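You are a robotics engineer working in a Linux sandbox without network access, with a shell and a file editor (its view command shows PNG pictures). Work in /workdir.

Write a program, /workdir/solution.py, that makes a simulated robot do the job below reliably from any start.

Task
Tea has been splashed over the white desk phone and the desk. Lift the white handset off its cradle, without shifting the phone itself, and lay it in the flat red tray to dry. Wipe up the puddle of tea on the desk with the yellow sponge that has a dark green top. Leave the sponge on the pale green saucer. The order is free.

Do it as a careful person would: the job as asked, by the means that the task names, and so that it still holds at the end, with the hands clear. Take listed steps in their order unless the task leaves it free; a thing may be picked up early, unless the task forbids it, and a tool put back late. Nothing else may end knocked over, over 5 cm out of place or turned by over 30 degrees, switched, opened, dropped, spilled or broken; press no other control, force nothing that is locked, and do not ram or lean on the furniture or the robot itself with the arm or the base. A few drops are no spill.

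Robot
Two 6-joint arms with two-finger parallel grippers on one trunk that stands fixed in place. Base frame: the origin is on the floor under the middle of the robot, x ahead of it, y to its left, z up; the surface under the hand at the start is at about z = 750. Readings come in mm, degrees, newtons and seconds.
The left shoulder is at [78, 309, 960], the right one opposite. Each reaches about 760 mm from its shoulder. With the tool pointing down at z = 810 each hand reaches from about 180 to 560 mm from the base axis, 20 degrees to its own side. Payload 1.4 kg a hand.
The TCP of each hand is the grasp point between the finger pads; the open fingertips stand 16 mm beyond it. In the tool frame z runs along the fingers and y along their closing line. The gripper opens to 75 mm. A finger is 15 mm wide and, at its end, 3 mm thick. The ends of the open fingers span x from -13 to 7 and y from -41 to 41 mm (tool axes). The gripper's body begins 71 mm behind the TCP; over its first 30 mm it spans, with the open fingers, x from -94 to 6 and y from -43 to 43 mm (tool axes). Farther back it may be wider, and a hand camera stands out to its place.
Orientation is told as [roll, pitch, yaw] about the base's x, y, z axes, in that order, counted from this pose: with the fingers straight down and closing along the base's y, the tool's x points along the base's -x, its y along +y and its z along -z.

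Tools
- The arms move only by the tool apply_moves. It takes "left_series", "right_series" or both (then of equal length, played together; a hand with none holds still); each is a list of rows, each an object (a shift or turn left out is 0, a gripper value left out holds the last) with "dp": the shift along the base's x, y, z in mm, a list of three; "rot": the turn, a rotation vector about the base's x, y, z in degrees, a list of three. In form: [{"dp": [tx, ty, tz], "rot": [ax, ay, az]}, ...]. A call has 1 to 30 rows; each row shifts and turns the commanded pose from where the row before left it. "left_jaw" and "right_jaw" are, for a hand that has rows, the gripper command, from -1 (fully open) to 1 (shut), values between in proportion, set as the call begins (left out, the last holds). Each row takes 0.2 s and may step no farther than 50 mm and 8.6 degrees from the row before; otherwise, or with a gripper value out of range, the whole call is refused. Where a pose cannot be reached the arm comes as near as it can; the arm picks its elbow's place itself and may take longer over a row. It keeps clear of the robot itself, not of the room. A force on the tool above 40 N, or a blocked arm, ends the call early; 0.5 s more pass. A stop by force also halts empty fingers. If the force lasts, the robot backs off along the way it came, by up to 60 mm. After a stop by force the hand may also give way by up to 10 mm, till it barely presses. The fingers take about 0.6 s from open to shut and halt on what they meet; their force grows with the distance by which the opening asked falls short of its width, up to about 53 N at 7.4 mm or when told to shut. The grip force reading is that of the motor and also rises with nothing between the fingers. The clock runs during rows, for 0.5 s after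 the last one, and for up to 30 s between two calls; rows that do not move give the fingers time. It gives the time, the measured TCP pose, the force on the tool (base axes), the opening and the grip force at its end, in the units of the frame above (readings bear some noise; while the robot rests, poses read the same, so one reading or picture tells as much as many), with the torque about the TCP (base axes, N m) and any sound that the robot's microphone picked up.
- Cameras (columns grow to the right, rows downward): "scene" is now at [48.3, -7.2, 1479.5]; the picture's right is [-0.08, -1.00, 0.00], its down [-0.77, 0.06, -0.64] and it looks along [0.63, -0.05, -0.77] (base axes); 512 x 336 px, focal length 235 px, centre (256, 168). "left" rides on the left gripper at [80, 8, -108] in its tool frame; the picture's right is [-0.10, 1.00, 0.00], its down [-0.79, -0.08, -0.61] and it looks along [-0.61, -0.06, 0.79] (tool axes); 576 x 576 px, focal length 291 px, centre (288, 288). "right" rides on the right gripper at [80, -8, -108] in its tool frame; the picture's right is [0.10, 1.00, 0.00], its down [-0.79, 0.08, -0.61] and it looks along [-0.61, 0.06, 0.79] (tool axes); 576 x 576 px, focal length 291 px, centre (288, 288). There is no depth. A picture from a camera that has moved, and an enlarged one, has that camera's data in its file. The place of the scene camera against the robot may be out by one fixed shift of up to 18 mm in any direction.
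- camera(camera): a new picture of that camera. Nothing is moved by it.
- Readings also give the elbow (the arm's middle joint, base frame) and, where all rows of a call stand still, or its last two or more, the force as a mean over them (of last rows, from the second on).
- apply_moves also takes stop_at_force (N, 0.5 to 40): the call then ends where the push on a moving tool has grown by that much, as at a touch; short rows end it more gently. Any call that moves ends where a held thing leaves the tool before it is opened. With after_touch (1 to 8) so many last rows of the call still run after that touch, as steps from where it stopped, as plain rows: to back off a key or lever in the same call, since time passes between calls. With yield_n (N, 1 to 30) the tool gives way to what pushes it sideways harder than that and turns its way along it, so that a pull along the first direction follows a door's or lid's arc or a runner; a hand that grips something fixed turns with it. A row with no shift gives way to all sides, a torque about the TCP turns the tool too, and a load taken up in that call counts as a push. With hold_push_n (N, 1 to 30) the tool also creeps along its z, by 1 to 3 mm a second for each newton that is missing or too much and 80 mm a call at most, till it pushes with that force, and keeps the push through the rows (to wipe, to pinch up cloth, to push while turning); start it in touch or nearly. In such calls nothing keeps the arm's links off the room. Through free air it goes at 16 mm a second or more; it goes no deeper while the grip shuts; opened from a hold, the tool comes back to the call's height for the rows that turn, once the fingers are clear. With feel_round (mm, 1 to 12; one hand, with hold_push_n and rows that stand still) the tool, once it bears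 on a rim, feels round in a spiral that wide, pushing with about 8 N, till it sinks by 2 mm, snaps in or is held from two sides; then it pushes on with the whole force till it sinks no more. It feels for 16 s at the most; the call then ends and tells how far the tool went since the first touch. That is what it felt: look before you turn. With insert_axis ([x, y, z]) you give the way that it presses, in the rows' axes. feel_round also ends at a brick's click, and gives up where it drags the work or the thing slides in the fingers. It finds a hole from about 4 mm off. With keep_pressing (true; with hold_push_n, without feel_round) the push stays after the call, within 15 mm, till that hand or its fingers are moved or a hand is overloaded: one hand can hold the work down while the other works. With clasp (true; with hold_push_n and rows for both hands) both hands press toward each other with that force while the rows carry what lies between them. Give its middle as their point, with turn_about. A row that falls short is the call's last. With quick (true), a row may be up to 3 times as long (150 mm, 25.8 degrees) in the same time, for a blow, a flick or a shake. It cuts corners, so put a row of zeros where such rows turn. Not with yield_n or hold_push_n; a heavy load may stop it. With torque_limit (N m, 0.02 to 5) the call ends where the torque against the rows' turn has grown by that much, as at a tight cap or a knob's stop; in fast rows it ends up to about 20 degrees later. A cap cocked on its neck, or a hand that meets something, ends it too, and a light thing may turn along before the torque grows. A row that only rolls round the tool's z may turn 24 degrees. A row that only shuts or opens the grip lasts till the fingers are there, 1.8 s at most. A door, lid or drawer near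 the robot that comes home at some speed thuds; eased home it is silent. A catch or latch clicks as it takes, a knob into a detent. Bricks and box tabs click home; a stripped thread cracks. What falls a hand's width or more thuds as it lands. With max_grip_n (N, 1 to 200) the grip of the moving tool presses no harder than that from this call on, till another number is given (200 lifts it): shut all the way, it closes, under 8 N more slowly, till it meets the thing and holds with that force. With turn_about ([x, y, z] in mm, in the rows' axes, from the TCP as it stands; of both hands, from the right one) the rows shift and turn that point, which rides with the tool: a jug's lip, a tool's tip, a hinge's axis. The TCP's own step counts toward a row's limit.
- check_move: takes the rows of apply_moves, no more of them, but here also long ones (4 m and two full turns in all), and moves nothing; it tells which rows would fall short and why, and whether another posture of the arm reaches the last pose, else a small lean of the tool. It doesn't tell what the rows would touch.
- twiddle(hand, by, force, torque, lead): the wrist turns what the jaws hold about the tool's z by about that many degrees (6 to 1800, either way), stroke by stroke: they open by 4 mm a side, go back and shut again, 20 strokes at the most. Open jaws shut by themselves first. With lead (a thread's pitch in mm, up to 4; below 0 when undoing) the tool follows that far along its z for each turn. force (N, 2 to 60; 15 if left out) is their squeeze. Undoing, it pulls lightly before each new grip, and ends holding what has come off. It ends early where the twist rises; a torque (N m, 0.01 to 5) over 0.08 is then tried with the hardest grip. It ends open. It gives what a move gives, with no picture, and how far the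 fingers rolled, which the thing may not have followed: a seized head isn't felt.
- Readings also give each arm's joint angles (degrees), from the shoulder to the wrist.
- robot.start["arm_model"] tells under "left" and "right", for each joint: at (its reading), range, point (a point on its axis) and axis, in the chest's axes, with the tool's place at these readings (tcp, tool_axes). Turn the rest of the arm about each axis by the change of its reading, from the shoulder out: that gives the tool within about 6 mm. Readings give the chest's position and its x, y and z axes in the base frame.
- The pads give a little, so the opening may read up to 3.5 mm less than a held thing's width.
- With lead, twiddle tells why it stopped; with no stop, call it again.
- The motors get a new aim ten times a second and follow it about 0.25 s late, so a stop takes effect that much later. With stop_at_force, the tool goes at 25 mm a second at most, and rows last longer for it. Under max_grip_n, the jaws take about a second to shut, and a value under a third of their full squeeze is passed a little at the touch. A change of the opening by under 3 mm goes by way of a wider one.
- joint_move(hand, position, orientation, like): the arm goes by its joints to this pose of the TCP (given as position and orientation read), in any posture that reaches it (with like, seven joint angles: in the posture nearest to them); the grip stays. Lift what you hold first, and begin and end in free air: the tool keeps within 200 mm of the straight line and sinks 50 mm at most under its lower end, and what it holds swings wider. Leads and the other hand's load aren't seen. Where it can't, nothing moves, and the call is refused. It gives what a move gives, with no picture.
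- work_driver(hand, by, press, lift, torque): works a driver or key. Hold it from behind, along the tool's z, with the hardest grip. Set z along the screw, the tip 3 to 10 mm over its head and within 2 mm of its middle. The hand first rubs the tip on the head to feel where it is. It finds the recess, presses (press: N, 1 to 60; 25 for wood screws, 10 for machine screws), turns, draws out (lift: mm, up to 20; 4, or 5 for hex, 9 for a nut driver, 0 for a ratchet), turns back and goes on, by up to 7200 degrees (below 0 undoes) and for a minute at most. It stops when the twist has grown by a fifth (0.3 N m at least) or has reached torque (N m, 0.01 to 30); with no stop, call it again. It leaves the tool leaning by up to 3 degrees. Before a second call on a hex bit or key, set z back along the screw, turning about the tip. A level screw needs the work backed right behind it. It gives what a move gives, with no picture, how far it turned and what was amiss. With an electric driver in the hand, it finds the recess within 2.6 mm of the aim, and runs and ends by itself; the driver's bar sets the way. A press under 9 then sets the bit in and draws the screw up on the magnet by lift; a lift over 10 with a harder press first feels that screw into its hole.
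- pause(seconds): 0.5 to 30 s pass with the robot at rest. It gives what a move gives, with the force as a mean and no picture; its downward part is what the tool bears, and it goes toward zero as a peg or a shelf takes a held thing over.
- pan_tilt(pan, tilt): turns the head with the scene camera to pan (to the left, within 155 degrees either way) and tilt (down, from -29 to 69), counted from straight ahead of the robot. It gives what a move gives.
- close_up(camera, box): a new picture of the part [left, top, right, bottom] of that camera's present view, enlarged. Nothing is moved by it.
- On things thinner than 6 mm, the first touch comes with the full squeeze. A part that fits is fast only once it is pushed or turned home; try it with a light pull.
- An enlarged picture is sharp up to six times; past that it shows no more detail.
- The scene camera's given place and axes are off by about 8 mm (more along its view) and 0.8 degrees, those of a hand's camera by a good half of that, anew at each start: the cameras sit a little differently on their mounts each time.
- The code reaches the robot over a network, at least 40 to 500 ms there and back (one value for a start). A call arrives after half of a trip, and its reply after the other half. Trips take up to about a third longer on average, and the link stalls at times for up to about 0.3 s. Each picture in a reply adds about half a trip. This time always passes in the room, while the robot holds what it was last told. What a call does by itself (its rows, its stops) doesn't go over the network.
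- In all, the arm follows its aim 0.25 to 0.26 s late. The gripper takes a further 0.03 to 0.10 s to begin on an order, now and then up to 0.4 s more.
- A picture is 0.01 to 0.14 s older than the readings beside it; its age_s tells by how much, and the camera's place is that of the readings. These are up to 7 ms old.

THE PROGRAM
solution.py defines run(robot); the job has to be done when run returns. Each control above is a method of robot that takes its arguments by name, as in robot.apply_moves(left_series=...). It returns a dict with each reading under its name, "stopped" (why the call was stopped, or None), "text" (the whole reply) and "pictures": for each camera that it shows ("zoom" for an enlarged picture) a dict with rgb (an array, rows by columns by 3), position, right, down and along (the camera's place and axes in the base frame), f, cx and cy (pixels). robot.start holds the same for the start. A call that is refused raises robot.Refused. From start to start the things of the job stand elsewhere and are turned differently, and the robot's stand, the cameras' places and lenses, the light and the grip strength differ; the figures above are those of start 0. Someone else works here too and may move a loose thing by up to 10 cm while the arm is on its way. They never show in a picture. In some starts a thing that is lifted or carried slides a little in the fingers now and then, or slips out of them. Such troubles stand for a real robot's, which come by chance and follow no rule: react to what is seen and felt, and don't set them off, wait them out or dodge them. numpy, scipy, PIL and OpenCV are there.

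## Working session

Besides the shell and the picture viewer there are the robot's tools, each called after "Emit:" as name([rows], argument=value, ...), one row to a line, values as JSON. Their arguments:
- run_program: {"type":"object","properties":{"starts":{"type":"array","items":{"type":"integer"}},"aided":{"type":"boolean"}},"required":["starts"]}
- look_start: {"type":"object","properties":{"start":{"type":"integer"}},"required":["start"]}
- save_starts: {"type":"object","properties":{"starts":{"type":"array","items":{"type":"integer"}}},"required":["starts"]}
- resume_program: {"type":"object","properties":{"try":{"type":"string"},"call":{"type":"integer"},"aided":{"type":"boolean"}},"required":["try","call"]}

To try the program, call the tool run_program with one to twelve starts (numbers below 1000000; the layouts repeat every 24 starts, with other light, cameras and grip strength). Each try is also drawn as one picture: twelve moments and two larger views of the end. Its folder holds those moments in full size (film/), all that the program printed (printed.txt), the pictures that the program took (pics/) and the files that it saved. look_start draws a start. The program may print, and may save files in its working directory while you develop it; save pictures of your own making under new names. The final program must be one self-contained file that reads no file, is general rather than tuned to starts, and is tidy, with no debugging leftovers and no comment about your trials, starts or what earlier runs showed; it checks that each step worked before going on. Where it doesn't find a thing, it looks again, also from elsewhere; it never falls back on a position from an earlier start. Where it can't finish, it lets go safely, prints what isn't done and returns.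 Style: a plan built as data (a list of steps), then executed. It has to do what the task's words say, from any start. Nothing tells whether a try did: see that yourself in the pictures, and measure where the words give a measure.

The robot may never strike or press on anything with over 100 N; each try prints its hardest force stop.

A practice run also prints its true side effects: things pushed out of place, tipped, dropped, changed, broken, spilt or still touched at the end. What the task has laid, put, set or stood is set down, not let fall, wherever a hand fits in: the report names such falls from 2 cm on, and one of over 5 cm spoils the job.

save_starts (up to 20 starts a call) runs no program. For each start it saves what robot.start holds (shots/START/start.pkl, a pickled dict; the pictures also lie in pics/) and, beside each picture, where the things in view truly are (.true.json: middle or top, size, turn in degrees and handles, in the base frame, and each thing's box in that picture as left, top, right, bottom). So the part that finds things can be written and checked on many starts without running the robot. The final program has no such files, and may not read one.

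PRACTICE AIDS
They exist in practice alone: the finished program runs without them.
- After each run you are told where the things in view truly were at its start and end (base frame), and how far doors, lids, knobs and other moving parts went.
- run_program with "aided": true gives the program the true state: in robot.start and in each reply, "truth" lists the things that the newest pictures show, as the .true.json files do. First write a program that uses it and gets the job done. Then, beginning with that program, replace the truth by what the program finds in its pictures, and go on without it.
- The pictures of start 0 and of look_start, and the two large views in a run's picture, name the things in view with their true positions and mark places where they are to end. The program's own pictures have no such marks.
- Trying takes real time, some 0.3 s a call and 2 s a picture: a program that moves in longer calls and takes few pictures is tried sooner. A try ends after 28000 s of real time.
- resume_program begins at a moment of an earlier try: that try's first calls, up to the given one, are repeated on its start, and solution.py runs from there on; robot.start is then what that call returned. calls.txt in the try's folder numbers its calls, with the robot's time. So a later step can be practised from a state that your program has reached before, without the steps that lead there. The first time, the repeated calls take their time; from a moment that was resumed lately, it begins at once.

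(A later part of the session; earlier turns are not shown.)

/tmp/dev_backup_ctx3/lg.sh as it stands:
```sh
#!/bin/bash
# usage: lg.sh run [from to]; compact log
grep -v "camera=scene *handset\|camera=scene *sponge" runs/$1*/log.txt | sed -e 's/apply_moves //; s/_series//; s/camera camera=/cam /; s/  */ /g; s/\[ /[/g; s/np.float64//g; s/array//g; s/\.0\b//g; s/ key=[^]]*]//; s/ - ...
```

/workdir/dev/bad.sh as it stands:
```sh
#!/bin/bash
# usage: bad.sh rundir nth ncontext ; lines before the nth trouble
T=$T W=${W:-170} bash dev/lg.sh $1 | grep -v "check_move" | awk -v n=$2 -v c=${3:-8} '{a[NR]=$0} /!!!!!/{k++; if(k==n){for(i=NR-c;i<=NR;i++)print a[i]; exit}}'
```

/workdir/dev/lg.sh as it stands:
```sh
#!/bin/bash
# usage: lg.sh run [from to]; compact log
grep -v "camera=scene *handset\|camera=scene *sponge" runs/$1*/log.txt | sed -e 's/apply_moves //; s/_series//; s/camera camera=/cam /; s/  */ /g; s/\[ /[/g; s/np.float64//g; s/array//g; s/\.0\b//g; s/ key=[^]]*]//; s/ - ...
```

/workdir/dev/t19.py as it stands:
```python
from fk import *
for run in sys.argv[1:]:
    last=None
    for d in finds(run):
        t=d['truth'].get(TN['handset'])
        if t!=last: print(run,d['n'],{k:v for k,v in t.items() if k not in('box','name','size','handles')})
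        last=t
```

Emit:
run_program(starts=[1,3,5,7], aided=true)

```text
start 1: the program ran to its end; ended at 256 s after 184 calls; force stops 0; side effects: sponge was laid on the spill, not wiped over it; picture: runs/020_start1/film.png
truly, at the start (base frame, mm): cordless phone handset middle [569.0, 175.0, 811.0], turned -87.0 degrees; void card tray bed top [600.0, -170.0, 754.0], turned -90.0 degrees; sponge middle [466.0, -146.0, 766.0]; saucer middle [409.0, -453.0, 756.0], turned -31.0 degrees; white printer scanner lid middle [570.0, 508.0, 921.0], turned to -0.0 degrees (shut 0.0, open 80.0); white printer middle [568.0, 528.0, 841.0], turned -178.0 degrees; void card tray middle [600.0, -170.0, 756.0], turned -90.0 degrees; desk phone hash key middle [518.0, 55.0, 784.0], slid to -0.0 (shut 0.0, open 2.0); white printer cord middle [689.0, 308.0, 762.0]; desk phone nine key middle [537.0, 56.0, 788.0], slid to -0.0 (shut 0.0, open 2.0); desk phone zero key middle [517.0, 76.0, 783.0], slid to -0.0 (shut 0.0, open 2.0); desk phone six key middle [556.0, 57.0, 792.0], slid to -0.0 (shut 0.0, open 2.0); desk phone eight key middle [536.0, 77.0, 788.0], slid to -0.0 (shut 0.0, open 2.0); desk phone three key middle [575.0, 59.0, 797.0], slid to -0.0 (shut 0.0, open 2.0); desk phone star key middle [516.0, 97.0, 783.0], slid to -0.0 (shut 0.0, open 2.0); desk phone five key middle [555.0, 78.0, 792.0], slid to -0.0 (shut 0.0, open 2.0)
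truly, at the end (base frame, mm): cordless phone handset middle [339.0, 207.0, 768.0], turned -106.0 degrees; void card tray bed top [600.0, -170.0, 754.0], turned -90.0 degrees; sponge middle [466.0, -146.0, 766.0]; saucer middle [409.0, -453.0, 756.0], turned -31.0 degrees; white printer scanner lid middle [570.0, 508.0, 921.0], turned to -0.0 degrees (shut 0.0, open 80.0); white printer middle [568.0, 528.0, 841.0], turned -178.0 degrees; gift box cord handle middle [422.0, -805.0, 891.0], turned to 138.0 degrees (shut -25.0, open 138.0)
truly, parts that move: white printer scanner lid turns from 0 (shut) to 80 (open) degrees: -0 at the start, -0 to -0 on the way, -0 at the end; desk phone hash key slides from 0 (shut) to 2 (open) mm: -0 at the start, -0 to -0 on the way, -0 at the end; desk phone nine key slides from 0 (shut) to 2 (open) mm: -0 at the start, -0 to -0 on the way, -0 at the end; desk phone zero key slides from 0 (shut) to 2 (open) mm: -0 at the start, -0 to -0 on the way, -0 at the end; desk phone six key slides from 0 (shut) to 2 (open) mm: -0 at the start, -0 to -0 on the way, -0 at the end; desk phone eight key slides from 0 (shut) to 2 (open) mm: -0 at the start, -0 to -0 on the way, -0 at the end; desk phone three key slides from 0 (shut) to 2 (open) mm: -0 at the start, -0 to -0 on the way, -0 at the end; desk phone star key slides from 0 (shut) to 2 (open) mm: -0 at the start, -0 to -0 on the way, -0 at the end
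Trouble: the saucer is not to be seen
Trouble: the saucer is not to be seen
Trouble: the saucer is not to be seen
Trouble: the saucer is not to be seen
Trouble: the left hand does not hold the handset at the phone
Trouble: the left hand fell short of its aim
Trouble: the left hand does not hold the handset at the phone
Trouble: the left hand does not hold the handset at the phone
Trouble: the right hand does not reach what it was sent to
Trouble: the right hand does not reach what it was sent to
undone ['leave the sponge on the saucer', 'lift the handset off its cradle', 'lay the handset in the tray']

start 3: the program ran to its end; ended at 184 s after 160 calls; force stops 0; side effects: sponge was laid on the spill, not wiped over it; picture: runs/020_start3/film.png
truly, at the start (base frame, mm): cordless phone handset middle [569.0, 225.0, 811.0], turned -87.0 degrees; void card tray bed top [600.0, -120.0, 754.0], turned -90.0 degrees; sponge middle [341.0, -88.0, 766.0]; saucer middle [324.0, -397.0, 756.0], turned -134.0 degrees; white printer scanner lid middle [570.0, 558.0, 921.0], turned to -0.0 degrees (shut 0.0, open 80.0); white printer middle [568.0, 578.0, 841.0], turned -178.0 degrees; void card tray middle [600.0, -120.0, 756.0], turned -90.0 degrees; desk phone hash key middle [518.0, 105.0, 784.0], slid to -0.0 (shut 0.0, open 2.0); desk phone nine key middle [537.0, 106.0, 788.0], slid to -0.0 (shut 0.0, open 2.0); desk phone zero key middle [517.0, 126.0, 783.0], slid to -0.0 (shut 0.0, open 2.0); desk phone six key middle [556.0, 107.0, 792.0], slid to -0.0 (shut 0.0, open 2.0); desk phone eight key middle [536.0, 127.0, 788.0], slid to -0.0 (shut 0.0, open 2.0); desk phone star key middle [516.0, 147.0, 783.0], slid to -0.0 (shut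 0.0, open 2.0); desk phone seven key middle [535.0, 148.0, 787.0], slid to -0.0 (shut 0.0, open 2.0); desk phone four key middle [553.0, 149.0, 791.0], slid to -0.0 (shut 0.0, open 2.0)
truly, at the end (base frame, mm): cordless phone handset middle [601.0, -123.0, 772.0], turned 0.0 degrees; void card tray bed top [600.0, -120.0, 754.0], turned -90.0 degrees; sponge middle [341.0, -88.0, 766.0]; saucer middle [324.0, -397.0, 756.0], turned -134.0 degrees; white printer scanner lid middle [570.0, 558.0, 921.0], turned to -0.0 degrees (shut 0.0, open 80.0); white printer middle [568.0, 578.0, 841.0], turned -178.0 degrees; gift box cord handle middle [422.0, -755.0, 891.0], turned to 138.0 degrees (shut -25.0, open 138.0)
truly, parts that move: white printer scanner lid turns from 0 (shut) to 80 (open) degrees: -0 at the start, -0 to -0 on the way, -0 at the end; desk phone hash key slides from 0 (shut) to 2 (open) mm: -0 at the start, -0 to -0 on the way, -0 at the end; desk phone nine key slides from 0 (shut) to 2 (open) mm: -0 at the start, -0 to -0 on the way, -0 at the end; desk phone zero key slides from 0 (shut) to 2 (open) mm: -0 at the start, -0 to -0 on the way, -0 at the end; desk phone six key slides from 0 (shut) to 2 (open) mm: -0 at the start, -0 to -0 on the way, -0 at the end; desk phone eight key slides from 0 (shut) to 2 (open) mm: -0 at the start, -0 to -0 on the way, -0 at the end; desk phone star key slides from 0 (shut) to 2 (open) mm: -0 at the start, -0 to -0 on the way, -0 at the end; desk phone seven key slides from 0 (shut) to 2 (open) mm: -0 at the start, -0 to -0 on the way, -0 at the end
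Trouble: the saucer is not to be seen
Trouble: the saucer is not to be seen
Trouble: the saucer is not to be seen
Trouble: the saucer is not to be seen
Trouble: the left hand does not hold the handset at the phone
undone ['leave the sponge on the saucer']

start 5: the program ran to its end; ended at 197 s after 147 calls; force stops 0; side effects: sponge was laid on the spill, not wiped over it; picture: runs/020_start5/film.png
truly, at the start (base frame, mm): cordless phone handset middle [519.0, 175.0, 811.0], turned -87.0 degrees; void card tray bed top [550.0, -170.0, 754.0], turned -90.0 degrees; sponge middle [290.0, -131.0, 766.0]; saucer middle [456.0, -403.0, 756.0], turned -20.0 degrees; white printer scanner lid middle [520.0, 508.0, 921.0], turned to -0.0 degrees (shut 0.0, open 80.0); void card tray middle [550.0, -170.0, 756.0], turned -90.0 degrees; white printer middle [518.0, 528.0, 841.0], turned -178.0 degrees; desk phone hash key middle [468.0, 55.0, 784.0], slid to -0.0 (shut 0.0, open 2.0); desk phone nine key middle [487.0, 56.0, 788.0], slid to -0.0 (shut 0.0, open 2.0); desk phone six key middle [506.0, 58.0, 792.0], slid to -0.0 (shut 0.0, open 2.0); desk phone three key middle [525.0, 59.0, 797.0], slid to -0.0 (shut 0.0, open 2.0); desk phone zero key middle [467.0, 76.0, 783.0], slid to -0.0 (shut 0.0, open 2.0); desk phone eight key middle [486.0, 77.0, 788.0], slid to -0.0 (shut 0.0, open 2.0); desk phone five key middle [505.0, 78.0, 792.0], slid to -0.0 (shut 0.0, open 2.0); desk phone two key middle [524.0, 80.0, 796.0], slid to -0.0 (shut 0.0, open 2.0); desk phone star key middle [466.0, 97.0, 783.0], slid to -0.0 (shut 0.0, open 2.0)
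truly, at the end (base frame, mm): cordless phone handset middle [546.0, -176.0, 772.0], turned 1.0 degrees; void card tray bed top [550.0, -170.0, 754.0], turned -90.0 degrees; sponge middle [290.0, -131.0, 766.0]; saucer middle [456.0, -403.0, 756.0], turned -20.0 degrees; white printer scanner lid middle [520.0, 508.0, 921.0], turned to -0.0 degrees (shut 0.0, open 80.0); white printer middle [518.0, 528.0, 841.0], turned -178.0 degrees; gift box cord handle middle [372.0, -805.0, 891.0], turned to 138.0 degrees (shut -25.0, open 138.0)
truly, parts that move: white printer scanner lid turns from 0 (shut) to 80 (open) degrees: -0 at the start, -0 to -0 on the way, -0 at the end; desk phone hash key slides from 0 (shut) to 2 (open) mm: -0 at the start, -0 to -0 on the way, -0 at the end; desk phone nine key slides from 0 (shut) to 2 (open) mm: -0 at the start, -0 to -0 on the way, -0 at the end; desk phone six key slides from 0 (shut) to 2 (open) mm: -0 at the start, -0 to -0 on the way, -0 at the end; desk phone three key slides from 0 (shut) to 2 (open) mm: -0 at the start, -0 to -0 on the way, -0 at the end; desk phone zero key slides from 0 (shut) to 2 (open) mm: -0 at the start, -0 to -0 on the way, -0 at the end; desk phone eight key slides from 0 (shut) to 2 (open) mm: -0 at the start, -0 to -0 on the way, -0 at the end; desk phone five key slides from 0 (shut) to 2 (open) mm: -0 at the start, -0 to -0 on the way, -0 at the end
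Trouble: the saucer is not to be seen
Trouble: the saucer is not to be seen
Trouble: the saucer is not to be seen
Trouble: the saucer is not to be seen
Trouble: the left hand does not hold the handset at the phone
Trouble: the left hand fell short of its aim
Trouble: the left hand fell short of its aim
undone ['leave the sponge on the saucer']

start 7: the program ran to its end; ended at 119 s after 112 calls; force stops 0; side effects: sponge was laid on the spill, not wiped over it; picture: runs/020_start7/film.png
truly, at the start (base frame, mm): cordless phone handset middle [569.0, 225.0, 811.0], turned -87.0 degrees; void card tray bed top [600.0, -120.0, 754.0], turned -90.0 degrees; sponge middle [438.0, -157.0, 766.0]; saucer middle [399.0, -330.0, 756.0], turned 68.0 degrees; white printer scanner lid middle [570.0, 558.0, 921.0], turned to -0.0 degrees (shut 0.0, open 80.0); white printer middle [568.0, 578.0, 841.0], turned -178.0 degrees; void card tray middle [600.0, -120.0, 756.0], turned -90.0 degrees; white printer cord middle [689.0, 358.0, 762.0]; desk phone star key middle [516.0, 147.0, 783.0], slid to -0.0 (shut 0.0, open 2.0); desk phone seven key middle [535.0, 148.0, 787.0], slid to -0.0 (shut 0.0, open 2.0); desk phone four key middle [553.0, 149.0, 791.0], slid to -0.0 (shut 0.0, open 2.0); desk phone hash key middle [518.0, 105.0, 784.0], slid to -0.0 (shut 0.0, open 2.0); desk phone one key middle [572.0, 151.0, 796.0], slid to -0.0 (shut 0.0, open 2.0); desk phone zero key middle [517.0, 126.0, 783.0], slid to -0.0 (shut 0.0, open 2.0); desk phone eight key middle [536.0, 127.0, 788.0], slid to -0.0 (shut 0.0, open 2.0); desk phone nine key middle [537.0, 106.0, 788.0], slid to -0.0 (shut 0.0, open 2.0)
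truly, at the end (base frame, mm): cordless phone handset middle [622.0, -122.0, 772.0], turned -1.0 degrees; void card tray bed top [600.0, -120.0, 754.0], turned -90.0 degrees; sponge middle [450.0, -184.0, 766.0]; saucer middle [399.0, -330.0, 756.0], turned 68.0 degrees; white printer scanner lid middle [570.0, 558.0, 921.0], turned to -0.0 degrees (shut 0.0, open 80.0); white printer middle [568.0, 578.0, 841.0], turned -178.0 degrees; gift box cord handle middle [422.0, -755.0, 891.0], turned to 138.0 degrees (shut -25.0, open 138.0)
truly, parts that move: white printer scanner lid turns from 0 (shut) to 80 (open) degrees: -0 at the start, -0 to -0 on the way, -0 at the end; desk phone star key slides from 0 (shut) to 2 (open) mm: -0 at the start, -0 to -0 on the way, -0 at the end; desk phone seven key slides from 0 (shut) to 2 (open) mm: -0 at the start, -0 to -0 on the way, -0 at the end; desk phone four key slides from 0 (shut) to 2 (open) mm: -0 at the start, -0 to -0 on the way, -0 at the end; desk phone hash key slides from 0 (shut) to 2 (open) mm: -0 at the start, -0 to -0 on the way, -0 at the end; desk phone one key slides from 0 (shut) to 2 (open) mm: -0 at the start, -0 to -0 on the way, -0 at the end; desk phone zero key slides from 0 (shut) to 2 (open) mm: -0 at the start, -0 to -0 on the way, -0 at the end; desk phone eight key slides from 0 (shut) to 2 (open) mm: -0 at the start, -0 to -0 on the way, -0 at the end
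Trouble: the saucer is not to be seen
Trouble: the saucer is not to be seen
Trouble: the saucer is not to be seen
Trouble: the saucer is not to be seen
Trouble: the left hand does not hold the handset at the phone
undone ['leave the sponge on the saucer']
```

```bash
cd /workdir && python3 dev/t19.py 020_start1 020_start5 | sed "s/'//g; s/\.0//g" | cut -c1-120 | awk '{k=$1 $4 $5 $6; if(k!=p)print; p=k}'; T=1 bash dev/bad.sh 020_start1 6 9;  echo; T=1 bash dev/bad.sh 020_start1 7 22 | grep -v "sponge\|saucer\|tray"; echo; T=1 bash dev/bad.sh 020_start5 7 14
```

```text
020_start1 5 {centre: [569, 175, 811], yaw: -87, tilt: 13, foot_top_z: [775, 847]}
020_start1 52 {centre: [479, 185, 794], yaw: -104, tilt: 18, foot_top_z: [750, 838]}
020_start1 70 {centre: [463, 183, 789], yaw: -110, tilt: 15, foot_top_z: [750, 829]}
020_start1 93 {centre: [430, 204, 792], yaw: -106, tilt: 17, foot_top_z: [750, 833]}
020_start1 106 {centre: [339, 207, 768], yaw: -106, tilt: 0, foot_top_z: [750, 786]}
020_start5 5 {centre: [519, 175, 811], yaw: -87, tilt: 13, foot_top_z: [775, 847]}
020_start5 52 {centre: [428, 181, 794], yaw: -85, tilt: 19, foot_top_z: [750, 837]}
020_start5 109 {centre: [356, 71, 781], yaw: -93, tilt: 9, foot_top_z: [750, 811]}
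020_start5 136 {centre: [537, -225, 798], yaw: -2, tilt: 7, foot_top_z: [771, 826]}
020_start5 139 {centre: [546, -176, 799], yaw: 0, tilt: 8, foot_top_z: [770, 829]}
020_start5 147 {centre: [546, -176, 772], yaw: 1, tilt: 0, foot_top_z: [754, 790]}
57 cam left handset=[479, 185, 794] y-104 t18 sponge=[466, -146, 766] top782 saucer=[409, -453, 756]
 find_phone (([546.4, 85.3, 746.7]), (0.2))
59 left=2r [35.6 -0.5 -45.1] [568.5 178.5 882.1] [0.5 27.5 0.7] F[-11.3, 1.9, -0.8] gap74.7 f0.1
60 left=4r [0 0 -22] [572 176.9 864.1] [0.5 28.1 0.5] F[-0.1, -0.1, 2.3] gap74.7 f0
61 cam left handset=[479, 185, 794] y-104 t18 sponge=[466, -146, 766] top782 saucer=[409, -453, 756]
 find_phone (([543.4, 84.6, 746.6]), (-0.4))
62 left=4r [-108.3 27.4 0.1] [463.2 204.3 853.6] [-16.3 26.5 -0.1] F[5.5, -1.5, 0.1] gap74.7 f0
63 left=4r [0 0 -22] [463.8 204.9 839.7] [-16.3 27.9 0 ] F[-0.4, -0.9, 1.7] gap74.7 f0
64 left=6r [-0.1 -0.6 -35.5] [470.1 200.4 824.2] [-17.2 30 -1 ] F[-5.6, 1.7, 12.9] gap74.6 f0.1
!!!!! Trouble: the left hand fell short of its aim

 find_phone (([553.2, 80.1, 750 ]), (3.2))
 find_thing handset (([485.1, 199.4, 750 ]), (163.7))
71 left=8r [70 -246.2 -50 ] [302.3 171.9 967 ] [3 10.1 -0.3] F[-4.7, 3.9, -2.7] gap74.7 f0.1
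73 left=7r [229.6 12.6 -30.3] [528.4 185 939.7] [3 27.1 -0.1] F[-8.5, 1.7, -2.9] gap74.7 f0
74 left=4r [0 0 -22] [532.6 182.1 923.3] [2.8 27.9 -0.4] F[1, -0.1, 1.5] gap74.7 f0
 find_phone (([545.6, 84.2, 746 ]), (-0.1))
77 left=2r [37.1 -5.9 -38 ] [567.4 176.3 881.2] [0.2 27.7 0.4] F[-8.8, 3.1, -3] gap74.7 f0
78 left=4r [0 0 -22] [570.7 175.6 862.7] [0.2 28.2 0.2] F[-1.6, 0.2, 1.3] gap74.7 f0.1
 find_phone (([544.7, 83 , 748.4]), (0.2))
80 left=4r [-121.7 26.5 -4.7] [451 202.9 846.6] [-19.3 26.7 0.4] F[7.7, -2, -0.6] gap74.7 f0.2
81 left=4r [0 0 -22] [449.7 203.2 832.7] [-19.3 27.9 0.5] F[-0.3, -0.2, 3.1] gap74.7 f0
82 left=5r [-0.7 -1.1 -34.7] [450.5 202.3 798.9] [-19.5 28 -0.1] F[0.1, -0.8, 1.4] gap74.7 f0.1
83 left=3r [0 0 0] max_grip_n=30 left_jaw=1 [450.7 199.1 799.1] [-20.3 28.4 -0.9] F[-1.9, 0.8, 1.8] gap36.2 f31.1
84 left=4r [0 0 31] [437.3 204.3 814 ] [-19.7 25.3 -0.5] F[3, -0.4, -4.6] gap35.8 f31
85 left=3r [0 0 16.1] [438.4 204.7 830.4] [-19.7 25.4 -0.5] F[-2.5, 0.2, -5.4] gap35.8 f30.7
86 left=5r [-78.6 -4.4 15 ] [370.2 197.3 854.6] [-19.5 15.3 -0.5] F[-2, 0.3, 1.1] gap6 f0.1 STOP stopped in row 5 (left hand): the held thing left the tool; the commanded
87 left=4r [0 0 0] [370.4 197.7 854.7] [-19.5 15.4 -0.4] F[-1.7, 1.1, -0.8] gap0.2 f11.3
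!!!!! Trouble: the left hand does not hold the handset at the phone

90 left=5r [-46.4 -78.6 5 ] [256.2 91.6 820.4] [4 14.6 -0.1] F[-2.4, 5.3, -0.4] gap35.7 f27.6
91 left=4r [77.5 -19.2 -5 ] [333.5 71.5 815.4] [0.3 14.8 -0.1] F[-5.3, 4.8, -1.3] gap35.7 f27.7
92 left=1r [-2.7 0.8 0.5] [330.9 72.7 815.6] [0.1 14.2 0.7] F[-3.3, 2.2, -0.6] gap35.7 f27.9
93 left=4r [0 0 -22] [336.9 67.9 804.1] [0.1 15.2 -0.2] F[-3.1, 2, 5] gap35.7 f27.9
94 left=4r [-0.9 2.1 -23.1] [337.8 68.3 801.1] [0 15.6 -0.3] F[-1.6, 1.5, 18.7] gap35.7 f27.3
!!!!! Trouble: the left hand fell short of its aim
95 left=2r [0 0 15] [337.6 68.3 801.9] [0.1 15.6 -0.4] F[0.6, -1.2, 8.3] gap35.7 f27.2
96 left=2r [0 0 14.2] [337.4 68.5 802.8] [-0 15.6 -0.4] F[0.2, -1.6, 0.3] gap35.7 f27.4
97 left=2r [0 0 13.3] [328.8 75.9 808 ] [-0.1 13.4 1.5] F[-2.5, 1.9, -3.4] gap35.7 f27.7
98 left=4r [-62 -29.9 7.1] [270.4 44.2 817 ] [-0.1 14.2 0.4] F[4, -4.1, -3.1] gap35.7 f27.8
99 left=4r [65.6 27 -5 ] [331.9 72.6 816.3] [0.2 14.6 0.5] F[-4.4, 2.4, -0.2] gap35.7 f27.4
100 left=1r [-3.6 2.9 -3.6] [331.1 73.3 814.6] [0.2 14.4 0.8] F[-4.5, 2.3, 0] gap35.7 f27.5
101 left=4r [0 0 -22] [333.6 70.9 802.5] [0.3 14.9 0.3] F[-1.7, 0.1, 7.1] gap35.7 f26.7
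102 left=4r [2.4 -0.9 -21.5] [334.3 70.9 800.3] [0 14.8 0.1] F[-7.2, 3.4, 20.6] gap35.7 f27.8
!!!!! Trouble: the left hand fell short of its aim
```

```bash
cd /workdir && wc -l dev/p*.py && cat dev/mk.sh && cat dev/p4_job.py
```

```text
  416 dev/p1_see.py
   75 dev/p2_desk.py
  187 dev/p3_hand.py
  497 dev/p4_job.py
   10 dev/pic.py
 1185 total
#!/bin/bash
# usage: mk.sh parts... ; builds solution.py with the shim
cd /workdir; cat dev/p1_see.py dev/p2_desk.py dev/p3_hand.py "$@" dev/shim.py > solution.py; python3 -c "import ast;ast.parse(open('solution.py').read())"


# ---------------------------------------------------------------- picking and placing

@dataclass(frozen=True)
class Grip:
    """How a thing is taken: the TCP in the axes of its spot, the hand's lean, the squeeze,
    the finger gaps that mean it is held, the height from which the hand goes down, and how
    far it may then be off to the side."""
    thing: Thing
    at: tuple
    lean: float
    force: float
    gaps: tuple
    hover: float
    play: float = 1.8
    roll: float = 0.0

    def pose(self, spot, height=0.0):
        height += 28.0 * abs(np.sin(np.radians(self.roll)))
        return Pose(spot.to_base(self.at) + height * UP, spot.yaw, self.lean, self.roll)

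    @property
    def load_corners(self):
        """The corners of a box round the held thing, in the tool's axes."""
        level = Pose(np.array(self.at), 0.0, self.lean)
        return (screen_of(self.thing, Spot(np.zeros(3), 0.0)) - level.place) @ level.axes


SPONGE_GRIP = Grip(SPONGE, (-3.0, 0.0, 26.0), 28.0, 11.0, (18.0, 62.0), 32.0)
HANDSET_GRIP = Grip(HANDSET, (-4.0, 0.0, 30.0), 25.0, 30.0, (13.0, 50.0), 38.0, play=4.0)
# On the phone the handset slopes, and is placed by its middle. It is gripped high, above the side rails.
SLOPING_GRIP = Grip(HANDSET, (-8.0, 0.0, 17.6), 28.0, 30.0, (26.0, 42.0), 38.0)
LEVELLED_GRIP = replace(SLOPING_GRIP, at=(-4.0, 0.0, 35.0), lean=SLOPING_GRIP.lean - FACE_SLOPE)
# Each new try at it is shifted, in case it sits on the cradle's ledge or the height was misjudged.
SEAT_SHIFTS = ((0.0, 0.0, 0.0), (-17.0, 0.0, 1.0), (-15.0, 0.0, -7.0))
LEANING_HEIGHT = 39.0       # of the handset's middle, with one end on the phone and one on the desk
CARRY_HEIGHT = 30.0
LANE_WIDTH = 30.0
# How high each holder bears its load, and from where the load leaves it in view (in its axes).
BEDS = {SAUCER: SAUCER_TOP - DESK_Z, TRAY: TRAY_BED - DESK_Z}
LOOKOUTS = {SAUCER: (8.0, 58.0, CARRY_HEIGHT), TRAY: (-44.0, 0.0, CARRY_HEIGHT)}
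# How far from its expected spot a hand believes to see a thing. On the left much else is white.
LEEWAYS = {"left": 40.0, "right": 130.0}


def facing(hand, thing, spot):
    """The spot, read in the direction that suits the hand. Near the trunk, the saucer is met side-on."""
    if thing is SAUCER:
        return Spot(spot.place, np.interp(spot.place[0], (260.0, 370.0), (-80.0, 0.0)))
    inward = 10.0 if hand.side == "right" else -10.0
    return Spot(spot.place, nearest_yaw(spot.yaw, hand.bearing(spot.place) + inward))


def reaching_grip(hand, grip, spot):
    """The grip as it has to be at the spot, or None: upright near the trunk if the hand is still
    empty, and far from the shoulder rolled toward that as little as will do."""
    if not hand.grip and not grip.pose(spot).shifted([-10.0, 0.0, -8.0]).clears_trunk:
        grip = replace(grip, lean=0.0, at=(0.0, 0.0, grip.at[2]))
    bearing = hand.bearing(spot.place)
    for roll in np.sign(bearing - spot.yaw) * np.arange(abs(grip.roll), 29.0, 4.0):
        rolled = replace(grip, roll=roll)
        if hand.reaches(rolled.pose(spot, 50.0).shifted(20.0 * heading(bearing))):
            return rolled
    return None


def screen_of(thing, spot):
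    """The corners of a box that is sure to contain the thing."""
    top = max(solid[:, 2].max() for solid in thing.solids)
    return spot.to_base(rounded_box(thing.size[0] + 10.0, thing.size[1] + 10.0, 10.0, -3.0, top + 4.0))


def clearance(spot, size, footprints):
    """The least distance from a footprint to the others, each a spot and a size."""
    points = spot.to_base(np.dstack(np.meshgrid(*[np.linspace(-side / 2, side / 2, 13) for side in size], 0.0)))
    return min((box_distance(other.to_local(points), extent).min() for other, extent in footprints), default=np.inf)


def finder(hand, thing):
    """A function that finds the thing in the hand's view near where it was, facing the same way."""
    def find(view, last):
        spot = find_thing(view, thing, area_round(last.place, LEEWAYS[hand.side]))
        if spot and thing is SAUCER:
            return facing(hand, thing, spot)
        return spot and Spot(spot.place, nearest_yaw(spot.yaw, last.yaw))
    return find


def line_up(hand, grip, spot, offset, find, tolerance):
    """Hover at an offset from a spot (in its axes), measuring it anew until the hand is within the
    tolerance (along, across, up, yaw). Gives the grip that reaches it and the spot as last measured."""
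    def wanted():
        return grip.pose(Spot(spot.to_base(offset), spot.yaw))

    for _ in range(6):
        grip = reaching_grip(hand, grip, spot)
        if grip is None:
            raise Trouble(f"the {hand.side} hand does not reach what it was sent to")
        hand.hover_at(wanted())
        spot = find(hand.look(), spot)
        if spot is None:
            raise Trouble(f"the {hand.side} hand does not see what it was sent to")
        miss = np.abs(np.r_[(wanted().place - hand.pose.place) @ turn(z=spot.yaw), spot.yaw - hand.pose.yaw])
        if np.all(miss < tolerance):
            break
    if np.any(miss > 2.5 * np.array(tolerance)):
        raise Trouble(f"the {hand.side} hand does not come to rest in line")
    return grip, spot


def approach(hand, grip, spot, find):
    """Line up above a thing, from afar and then from near. Gives what `line_up` gives."""
    back = np.clip(spot.place[0] - 270.0, 0.0, 40.0)
    afar = 90.0 * UP - back * heading(hand.bearing(spot.place) - spot.yaw)
    _, spot = line_up(hand, grip, spot, afar, find, (25.0, 25.0, 20.0, 10.0))
    return line_up(hand, grip, spot, grip.hover * UP, find, (3.0 + grip.play, grip.play, 6.0, 2.5))


def take_hold(hand, grip, spot):
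    """From above a thing: go down round it, shut the fingers and lift it."""
    if hand.sink_to(grip.pose(spot)) > 9.0:
        raise Trouble(f"the fingers met something above the {grip.thing.name}")
    hand.shut(replace(grip, roll=0.0))
    hand.lift(CARRY_HEIGHT - 4.0)


def set_down(hand, pose):
    """Lower the load to about this pose until it is borne, let go of it and rise clear."""
    for depth in (4.0, 9.0, 14.0, 19.0):
        if hand.sink_to(pose.shifted(-depth * UP)) > 1.5:
            break
    hand.open(min(hand.gap + 35.0, OPEN_GAP))
    hand.lift(40.0)
    hand.open()


# ---------------------------------------------------------------- what the robot knows

PARKED = {"left": Pose(np.array([230.0, 420.0, 1010.0]), 20.0, 0.0),
          "right": Pose(np.array([230.0, -420.0, 1010.0]), -20.0, 0.0)}
HEAD_POSES = ((-6.0, 58.0), (-22.0, 52.0), (12.0, 52.0))
SHARED_AREA = (340.0, 421.0, -160.0, 161.0)     # both arms can pick things up here
EASY_REACH = 520.0


class Job:
    """The robot and what it has last seen of the desk."""

    def __init__(self, robot):
        self.robot = robot
        self.left, self.right = Hand(robot, "left"), Hand(robot, "right")
        self.head_pose, self.head_shift = None, np.zeros(3)
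        self.first_view = self.phone = self.puddle = None
        self.tea = np.empty((0, 3))
        self.spots = {}
        self.seat_shifts = cycle(SEAT_SHIFTS)

    def park(self, hand):
        parked = PARKED[hand.side]
        if np.linalg.norm(hand.pose.place - parked.place) > 30.0:
            bearing = hand.bearing(hand.pose.place)
            hand.move(Pose(np.r_[SHOULDERS[hand.side], 1000.0] + 230.0 * heading(bearing), bearing, 8.0), parked)

    def overview(self, area, head_pose=HEAD_POSES[0]):
        """An enlarged picture of a part of the desk, with the empty hands out of the way."""
        for hand in (self.left, self.right):
            if not hand.grip:
                self.park(hand)
        if head_pose != self.head_pose:
            self.robot.pan_tilt(pan=head_pose[0], tilt=head_pose[1])
            self.head_pose = head_pose
        view = View.of(self.robot.camera(camera="scene")["pictures"]["scene"], self.head_shift)
        corners = view.project([[x, y, z] for x in area[:2] for y in area[2:] for z in (DESK_Z, DESK_Z + 50.0)])
        box = np.clip(np.r_[corners.min(axis=0), corners.max(axis=0)], 0, view.rgb.shape[1::-1] * 2)
        zoom = self.robot.close_up(camera="scene", box=[int(edge) for edge in box])["pictures"]["zoom"]
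        return View.of(zoom, self.head_shift)

    def take_stock(self, *wanted):
        """Find the things on the desk afresh; look in other directions for wanted ones that are missing.

        A thing that does not show keeps its last known spot, where a hand will look for it."""
        found = {}
        for head_pose in HEAD_POSES:
            view = self.overview(WORK_AREA, head_pose)
            self.phone = find_phone(view, self.phone) or self.phone
            for thing in (SPONGE, SAUCER, TRAY, HANDSET):
                spot = found.get(thing) or find_thing(view, thing, before=self.first_view if thing is HANDSET else None)
                if spot:
                    found[thing] = self.spots[thing] = spot
            if all(thing in found for thing in wanted):
                return

    def spot_of(self, thing):
        if thing not in self.spots:
            raise Trouble(f"the {thing.name} is not to be seen")
        return self.spots[thing]

    def footprints(self, *but):
        """The footprints of the phone and of the other things on the desk."""
        return [(self.phone.carrying(HOUSING), HOUSING_SIZE)] + [
            (spot, thing.size) for thing, spot in self.spots.items() if thing not in but]

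    def steer_clear(self, hand, goal):
        """Loads are carried low. If the straight way to a spot grazes something tall, go round it half way."""
        def spot_at(numbers):
            return Spot(np.r_[numbers[:2], DESK_Z], numbers[2])

        def cost(via):
            way = np.vstack([np.linspace(start, via, 8), np.linspace(via, end, 8)])
            gaps = np.array([clearance(spot_at(point), grip.thing.size, tall) for point in way])
            return np.maximum(20.0 - gaps, 0.0).sum() + 0.03 * np.linalg.norm(via - half_way)

        grip = hand.grip
        tall = self.footprints(grip.thing, SAUCER, TRAY)
        start, end = np.r_[hand.pose.place[:2], hand.pose.yaw], np.r_[goal.place[:2], goal.yaw]
        half_way = (start + end) / 2
        bends = [half_way + [x, y, 0.0] for x in (0, -30, -60) for y in range(-90, 91, 30)]
        via = min([half_way] + [bend for bend in bends if grip.pose(spot_at(bend), CARRY_HEIGHT).clears_trunk], key=cost)
        if via is not half_way:
            hand.move(grip.pose(spot_at(via), CARRY_HEIGHT + 5.0))

    def place(self, hand, holder):
        """Measure a holder from beside it, carry the load over it and set that down.

        If a last look from above shows the holder somewhere else, it is measured anew."""
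        find, seen = finder(hand, holder), facing(hand, holder, self.spot_of(holder))
        self.steer_clear(hand, Spot(seen.to_base(LOOKOUTS[holder]), seen.yaw))
        for _ in range(2):
            grip, spot = line_up(hand, hand.grip, seen, LOOKOUTS[holder], find, (22.0, 22.0, 15.0, 12.0))
            hand.hover_at(grip.pose(spot, CARRY_HEIGHT - 4.0))
            seen = find(hand.look(), spot)
            if seen is None or np.linalg.norm((seen.place - spot.place)[:2]) < 35.0:
                break
        set_down(hand, grip.pose(spot, BEDS[holder]))
        self.spots[holder] = self.spots[grip.thing] = spot

    def put_aside(self, hand):
        """Lay the hand's load on a free, dry patch of the desk that both hands reach."""
        grip, footprints = hand.grip, self.footprints(hand.grip.thing)
        if len(self.tea):
            footprints.append((Spot(self.tea.mean(axis=0), 0.0), np.ptp(self.tea, axis=0)[:2]))
        places = level_grid(SHARED_AREA, DESK_Z, 10.0).reshape(-1, 3)
        middle = places.mean(axis=0)
        places = places[np.linalg.norm(places[:, :2] - SHOULDERS[hand.side], axis=1) < EASY_REACH]
        spot = max((Spot(place, 0.0) for place in sorted(places, key=lambda p: np.linalg.norm(p - middle))),
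                   key=lambda spot: min(clearance(spot, grip.thing.size, footprints), 35.0))
        self.steer_clear(hand, spot)
        hand.move(grip.pose(spot, CARRY_HEIGHT))
        hand.hover_at(grip.pose(spot, 15.0))
        set_down(hand, grip.pose(spot))
        self.spots[grip.thing] = spot

    def note_trouble(self, trouble):
        print(f"Trouble: {trouble}")
        if isinstance(trouble, Loss):
            self.spots[trouble.thing] = trouble.spot

    def recover(self):
        """After trouble: lay down what is held, open the hands and raise them."""
        for hand in (self.left, self.right):
            try:
                if hand.grip:
                    hand.lift(10.0)
                    self.put_aside(hand)
            except Trouble as trouble:
                self.note_trouble(trouble)
            hand.let_go()


# ---------------------------------------------------------------- the steps

def survey(job):
    """Find the phone and the puddle, and bring the head's view into line with the right arm."""
    for head_pose in HEAD_POSES:
        view = job.overview(WORK_AREA, head_pose)
        job.phone = find_phone(view)
        puddle = job.phone and find_puddle(view, job.phone)
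        if puddle is not None:
            break
    else:
        raise Trouble("the phone with its puddle is not to be seen")
    hand, middle = job.right, puddle.mean(axis=0)
    yaw = hand.bearing(middle)
    for height, lean in ((65.0, 22.0), (90.0, 26.0), (60.0, 30.0)):
        hand.move(Pose(middle + height * UP - 15.0 * heading(yaw), yaw, lean))
        shift = puddle_shift(hand.look(), puddle)
        if shift is not None:
            job.head_shift = shift
            break
    job.first_view = replace(view, place=view.place + job.head_shift)
    job.puddle = job.tea = puddle + job.head_shift


def is_surveyed(job):
    return job.puddle is not None


def take(job, hand, grip):
    """Pick a thing up from where the head has seen it.

    An upright hand does not reach far, so what had to be taken that way is laid out and taken anew."""
    thing = grip.thing
    take_hold(hand, *approach(hand, grip, facing(hand, thing, job.spot_of(thing)), finder(hand, thing)))
    if hand.grip.lean != grip.lean:
        job.put_aside(hand)
        take_hold(hand, *approach(hand, grip, job.spots[thing], finder(hand, thing)))


def take_sponge(job):
    hand = job.right
    if not hand.grip:
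        job.take_stock(SPONGE, SAUCER)
        take(job, hand, SPONGE_GRIP)


def strokes_over(tea, yaw, footprints):
    """The sponge's first and last spot for each of the strokes, side by side, that cover the tea.

    Every stroke pulls toward the arm, and begins where the sponge is clear of other things."""
    frame = Spot(np.r_[tea.mean(axis=0)[:2], DESK_Z], yaw)
    along, across, _ = frame.to_local(tea).T
    lanes = int(np.ptp(across) / LANE_WIDTH) + 1
    strokes = []
    for side in (across.min() + across.max()) / 2 + LANE_WIDTH * (np.arange(lanes) - (lanes - 1) / 2):
        reached = along[np.abs(across - side) < LANE_WIDTH]
        if len(reached):
            spots = [Spot(frame.to_base([ahead, side, 0.0]), yaw)
                     for ahead in np.arange(reached.max() - 5.0, reached.min() - 40.0, -2.0)]
            spots = [spot for spot in spots if clearance(spot, SPONGE.size, footprints) > 20.0
                     and SPONGE_GRIP.pose(spot).clears_trunk]
            strokes += [(spots[0], spots[-1])] if spots else []
    return strokes


def wipe(job):
    take_sponge(job)
    hand = job.right
    for first, last in strokes_over(job.tea, hand.bearing(job.tea.mean(axis=0)), job.footprints(SPONGE)):
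        job.steer_clear(hand, first)
        hand.hover_at(SPONGE_GRIP.pose(first, 18.0))
        hand.sink_to(SPONGE_GRIP.pose(first, -3.0))
        hand.move(hand.aim.shifted(last.place - first.place), step=10.0, slack=60.0)
        hand.move(replace(hand.aim, place=hand.pose.place + CARRY_HEIGHT * UP))


def is_dry(job):
    hand, middle = job.right, job.puddle.mean(axis=0)
    if hand.grip:
        hand.move(SPONGE_GRIP.pose(Spot(middle + [-20.0, -230.0, 0.0], 20.0), CARRY_HEIGHT + 5.0))
    job.tea = tea_left(job.overview(area_round(middle, 160.0)), job.puddle)
    return len(job.tea) == 0


def rest_sponge(job):
    take_sponge(job)
    job.place(job.right, SAUCER)


def is_sponge_on_saucer(job):
    if job.right.grip:
        return False
    area = area_round(job.spot_of(SAUCER).place, 150.0)
    view = job.overview(area)
    sponge = find_thing(view, SPONGE, area, SAUCER_TOP)
    return sponge is not None and saucer_offset(view, sponge) < 14.0


def handset_seat(job):
    """The handset's middle and direction in the phone's axes; None if it lies clear of the phone.

    On the phone it does not show, unless it has slid down and has one end on the desk."""
    seen = job.spots.get(HANDSET)
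    if seen is None:
        return CRADLE
    head = job.first_view.place
    ray = seen.place + HANDSET.level * UP - head
    middle = job.phone.to_local(head + ray * (DESK_Z + LEANING_HEIGHT - head[2]) / ray[2])
    seat = Spot(middle, nearest_yaw(seen.yaw - job.phone.yaw, 0.0))
    if clearance(seat, HANDSET.size, [(HOUSING, HOUSING_SIZE)]) > 0.0:
        return None
    return seat if middle[0] < -25.0 else CRADLE


def lift_off_phone(job, seat):
    """Line up over the cradle, where the keypad is in view, and go on from there to the handset's seat.
    Lift the handset, then draw it back off the phone, keeping away from the keys."""
    def find(view, _):
        phone = find_phone(view, job.phone)
        return phone and phone.carrying(CRADLE)

    hand, phone_axes = job.left, turn(z=job.phone.yaw)
    grip, spot = approach(hand, SLOPING_GRIP, job.phone.carrying(CRADLE), find)
    middle = seat.to_base(next(job.seat_shifts))
    if np.any(middle != CRADLE.place):
        spot = Spot(spot.place + phone_axes @ (middle - CRADLE.place), spot.yaw + seat.yaw)
        hand.hover_at(grip.pose(spot, grip.hover))
    job.spots.pop(HANDSET, None)
    try:
        take_hold(hand, grip, spot)
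        back = phone_axes @ [-165.0 - middle[0], 0.0, 47.0 - middle[2]]
        hand.move(replace(hand.aim, lean=LEVELLED_GRIP.lean).shifted(back))
    except Loss as loss:
        raise Trouble(f"{loss} at the phone") from loss
    hand.grip = LEVELLED_GRIP
    hand.move(hand.aim.at_height(DESK_Z + CARRY_HEIGHT + LEVELLED_GRIP.at[2]))


def hand_over(job):
    """The left hand lays the handset where the right hand can take it."""
    hand, seat = job.left, handset_seat(job)
    hand.move(Pose(np.array([300.0, job.phone.carrying(CRADLE).place[1], 960.0]), job.phone.yaw, 10.0))
    if seat:
        lift_off_phone(job, seat)
    else:
        take(job, hand, HANDSET_GRIP)
    job.put_aside(hand)


def is_handset_in_reach(job):
    job.take_stock(TRAY)
    return handset_seat(job) is None and bool(
        reaching_grip(job.right, HANDSET_GRIP, facing(job.right, HANDSET, job.spots[HANDSET])))


def lay_handset(job):
    if not is_handset_in_reach(job):
        hand_over(job)
        job.take_stock(TRAY, HANDSET)
    take(job, job.right, HANDSET_GRIP)
    job.place(job.right, TRAY)


def is_handset_in_tray(job):
    area = area_round(job.spot_of(TRAY).place, 180.0)
    view = job.overview(area)
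    handset = find_thing(view, HANDSET, area, TRAY_BED, before=job.first_view)
    tray = handset and find_thing(replace(view, screens=(screen_of(HANDSET, handset),)), TRAY, area)
    if not tray:
        return False
    corners = handset.to_base(rounded_box(*HANDSET.size, HANDSET.radius, 0.0, 0.0))
    return box_distance(tray.to_local(corners), TRAY.size).max() < -7.0


# ---------------------------------------------------------------- the plan

@dataclass(frozen=True)
class Step:
    goal: str
    act: Callable
    is_done: Callable
    tries: int
    vital: bool = False     # without it, the later steps cannot be tried


PLAN = [
    Step("find the phone and the puddle", survey, is_surveyed, 2, vital=True),
    Step("wipe up the tea", wipe, is_dry, 4),
    Step("leave the sponge on the saucer", rest_sponge, is_sponge_on_saucer, 3),
    Step("lift the handset off its cradle", hand_over, is_handset_in_reach, 3),
    Step("lay the handset in the tray", lay_handset, is_handset_in_tray, 3),
]


def carry_out(job, step):
    """Act until the step's check holds; tells whether it came to that."""
    for tries_left in range(step.tries, -1, -1):
        try:
            if step.is_done(job):
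                return True
            if tries_left:
                step.act(job)
        except (Trouble, job.robot.Refused) as trouble:
            job.note_trouble(trouble)
            job.recover()
    return False


def undone_steps(job):
    """Carry out the plan; gives the steps that are not done."""
    undone = []
    for number, step in enumerate(PLAN):
        if not carry_out(job, step):
            if step.vital:
                return PLAN[number:]
            undone.append(step)
    return undone


def run(robot):
    job = Job(robot)
    undone_steps(job)
    undone = undone_steps(job)      # the second pass checks that all still holds, and mends what does not
    if undone:
        job.recover()
    for step in undone:
        print("Not done:", step.goal)
```

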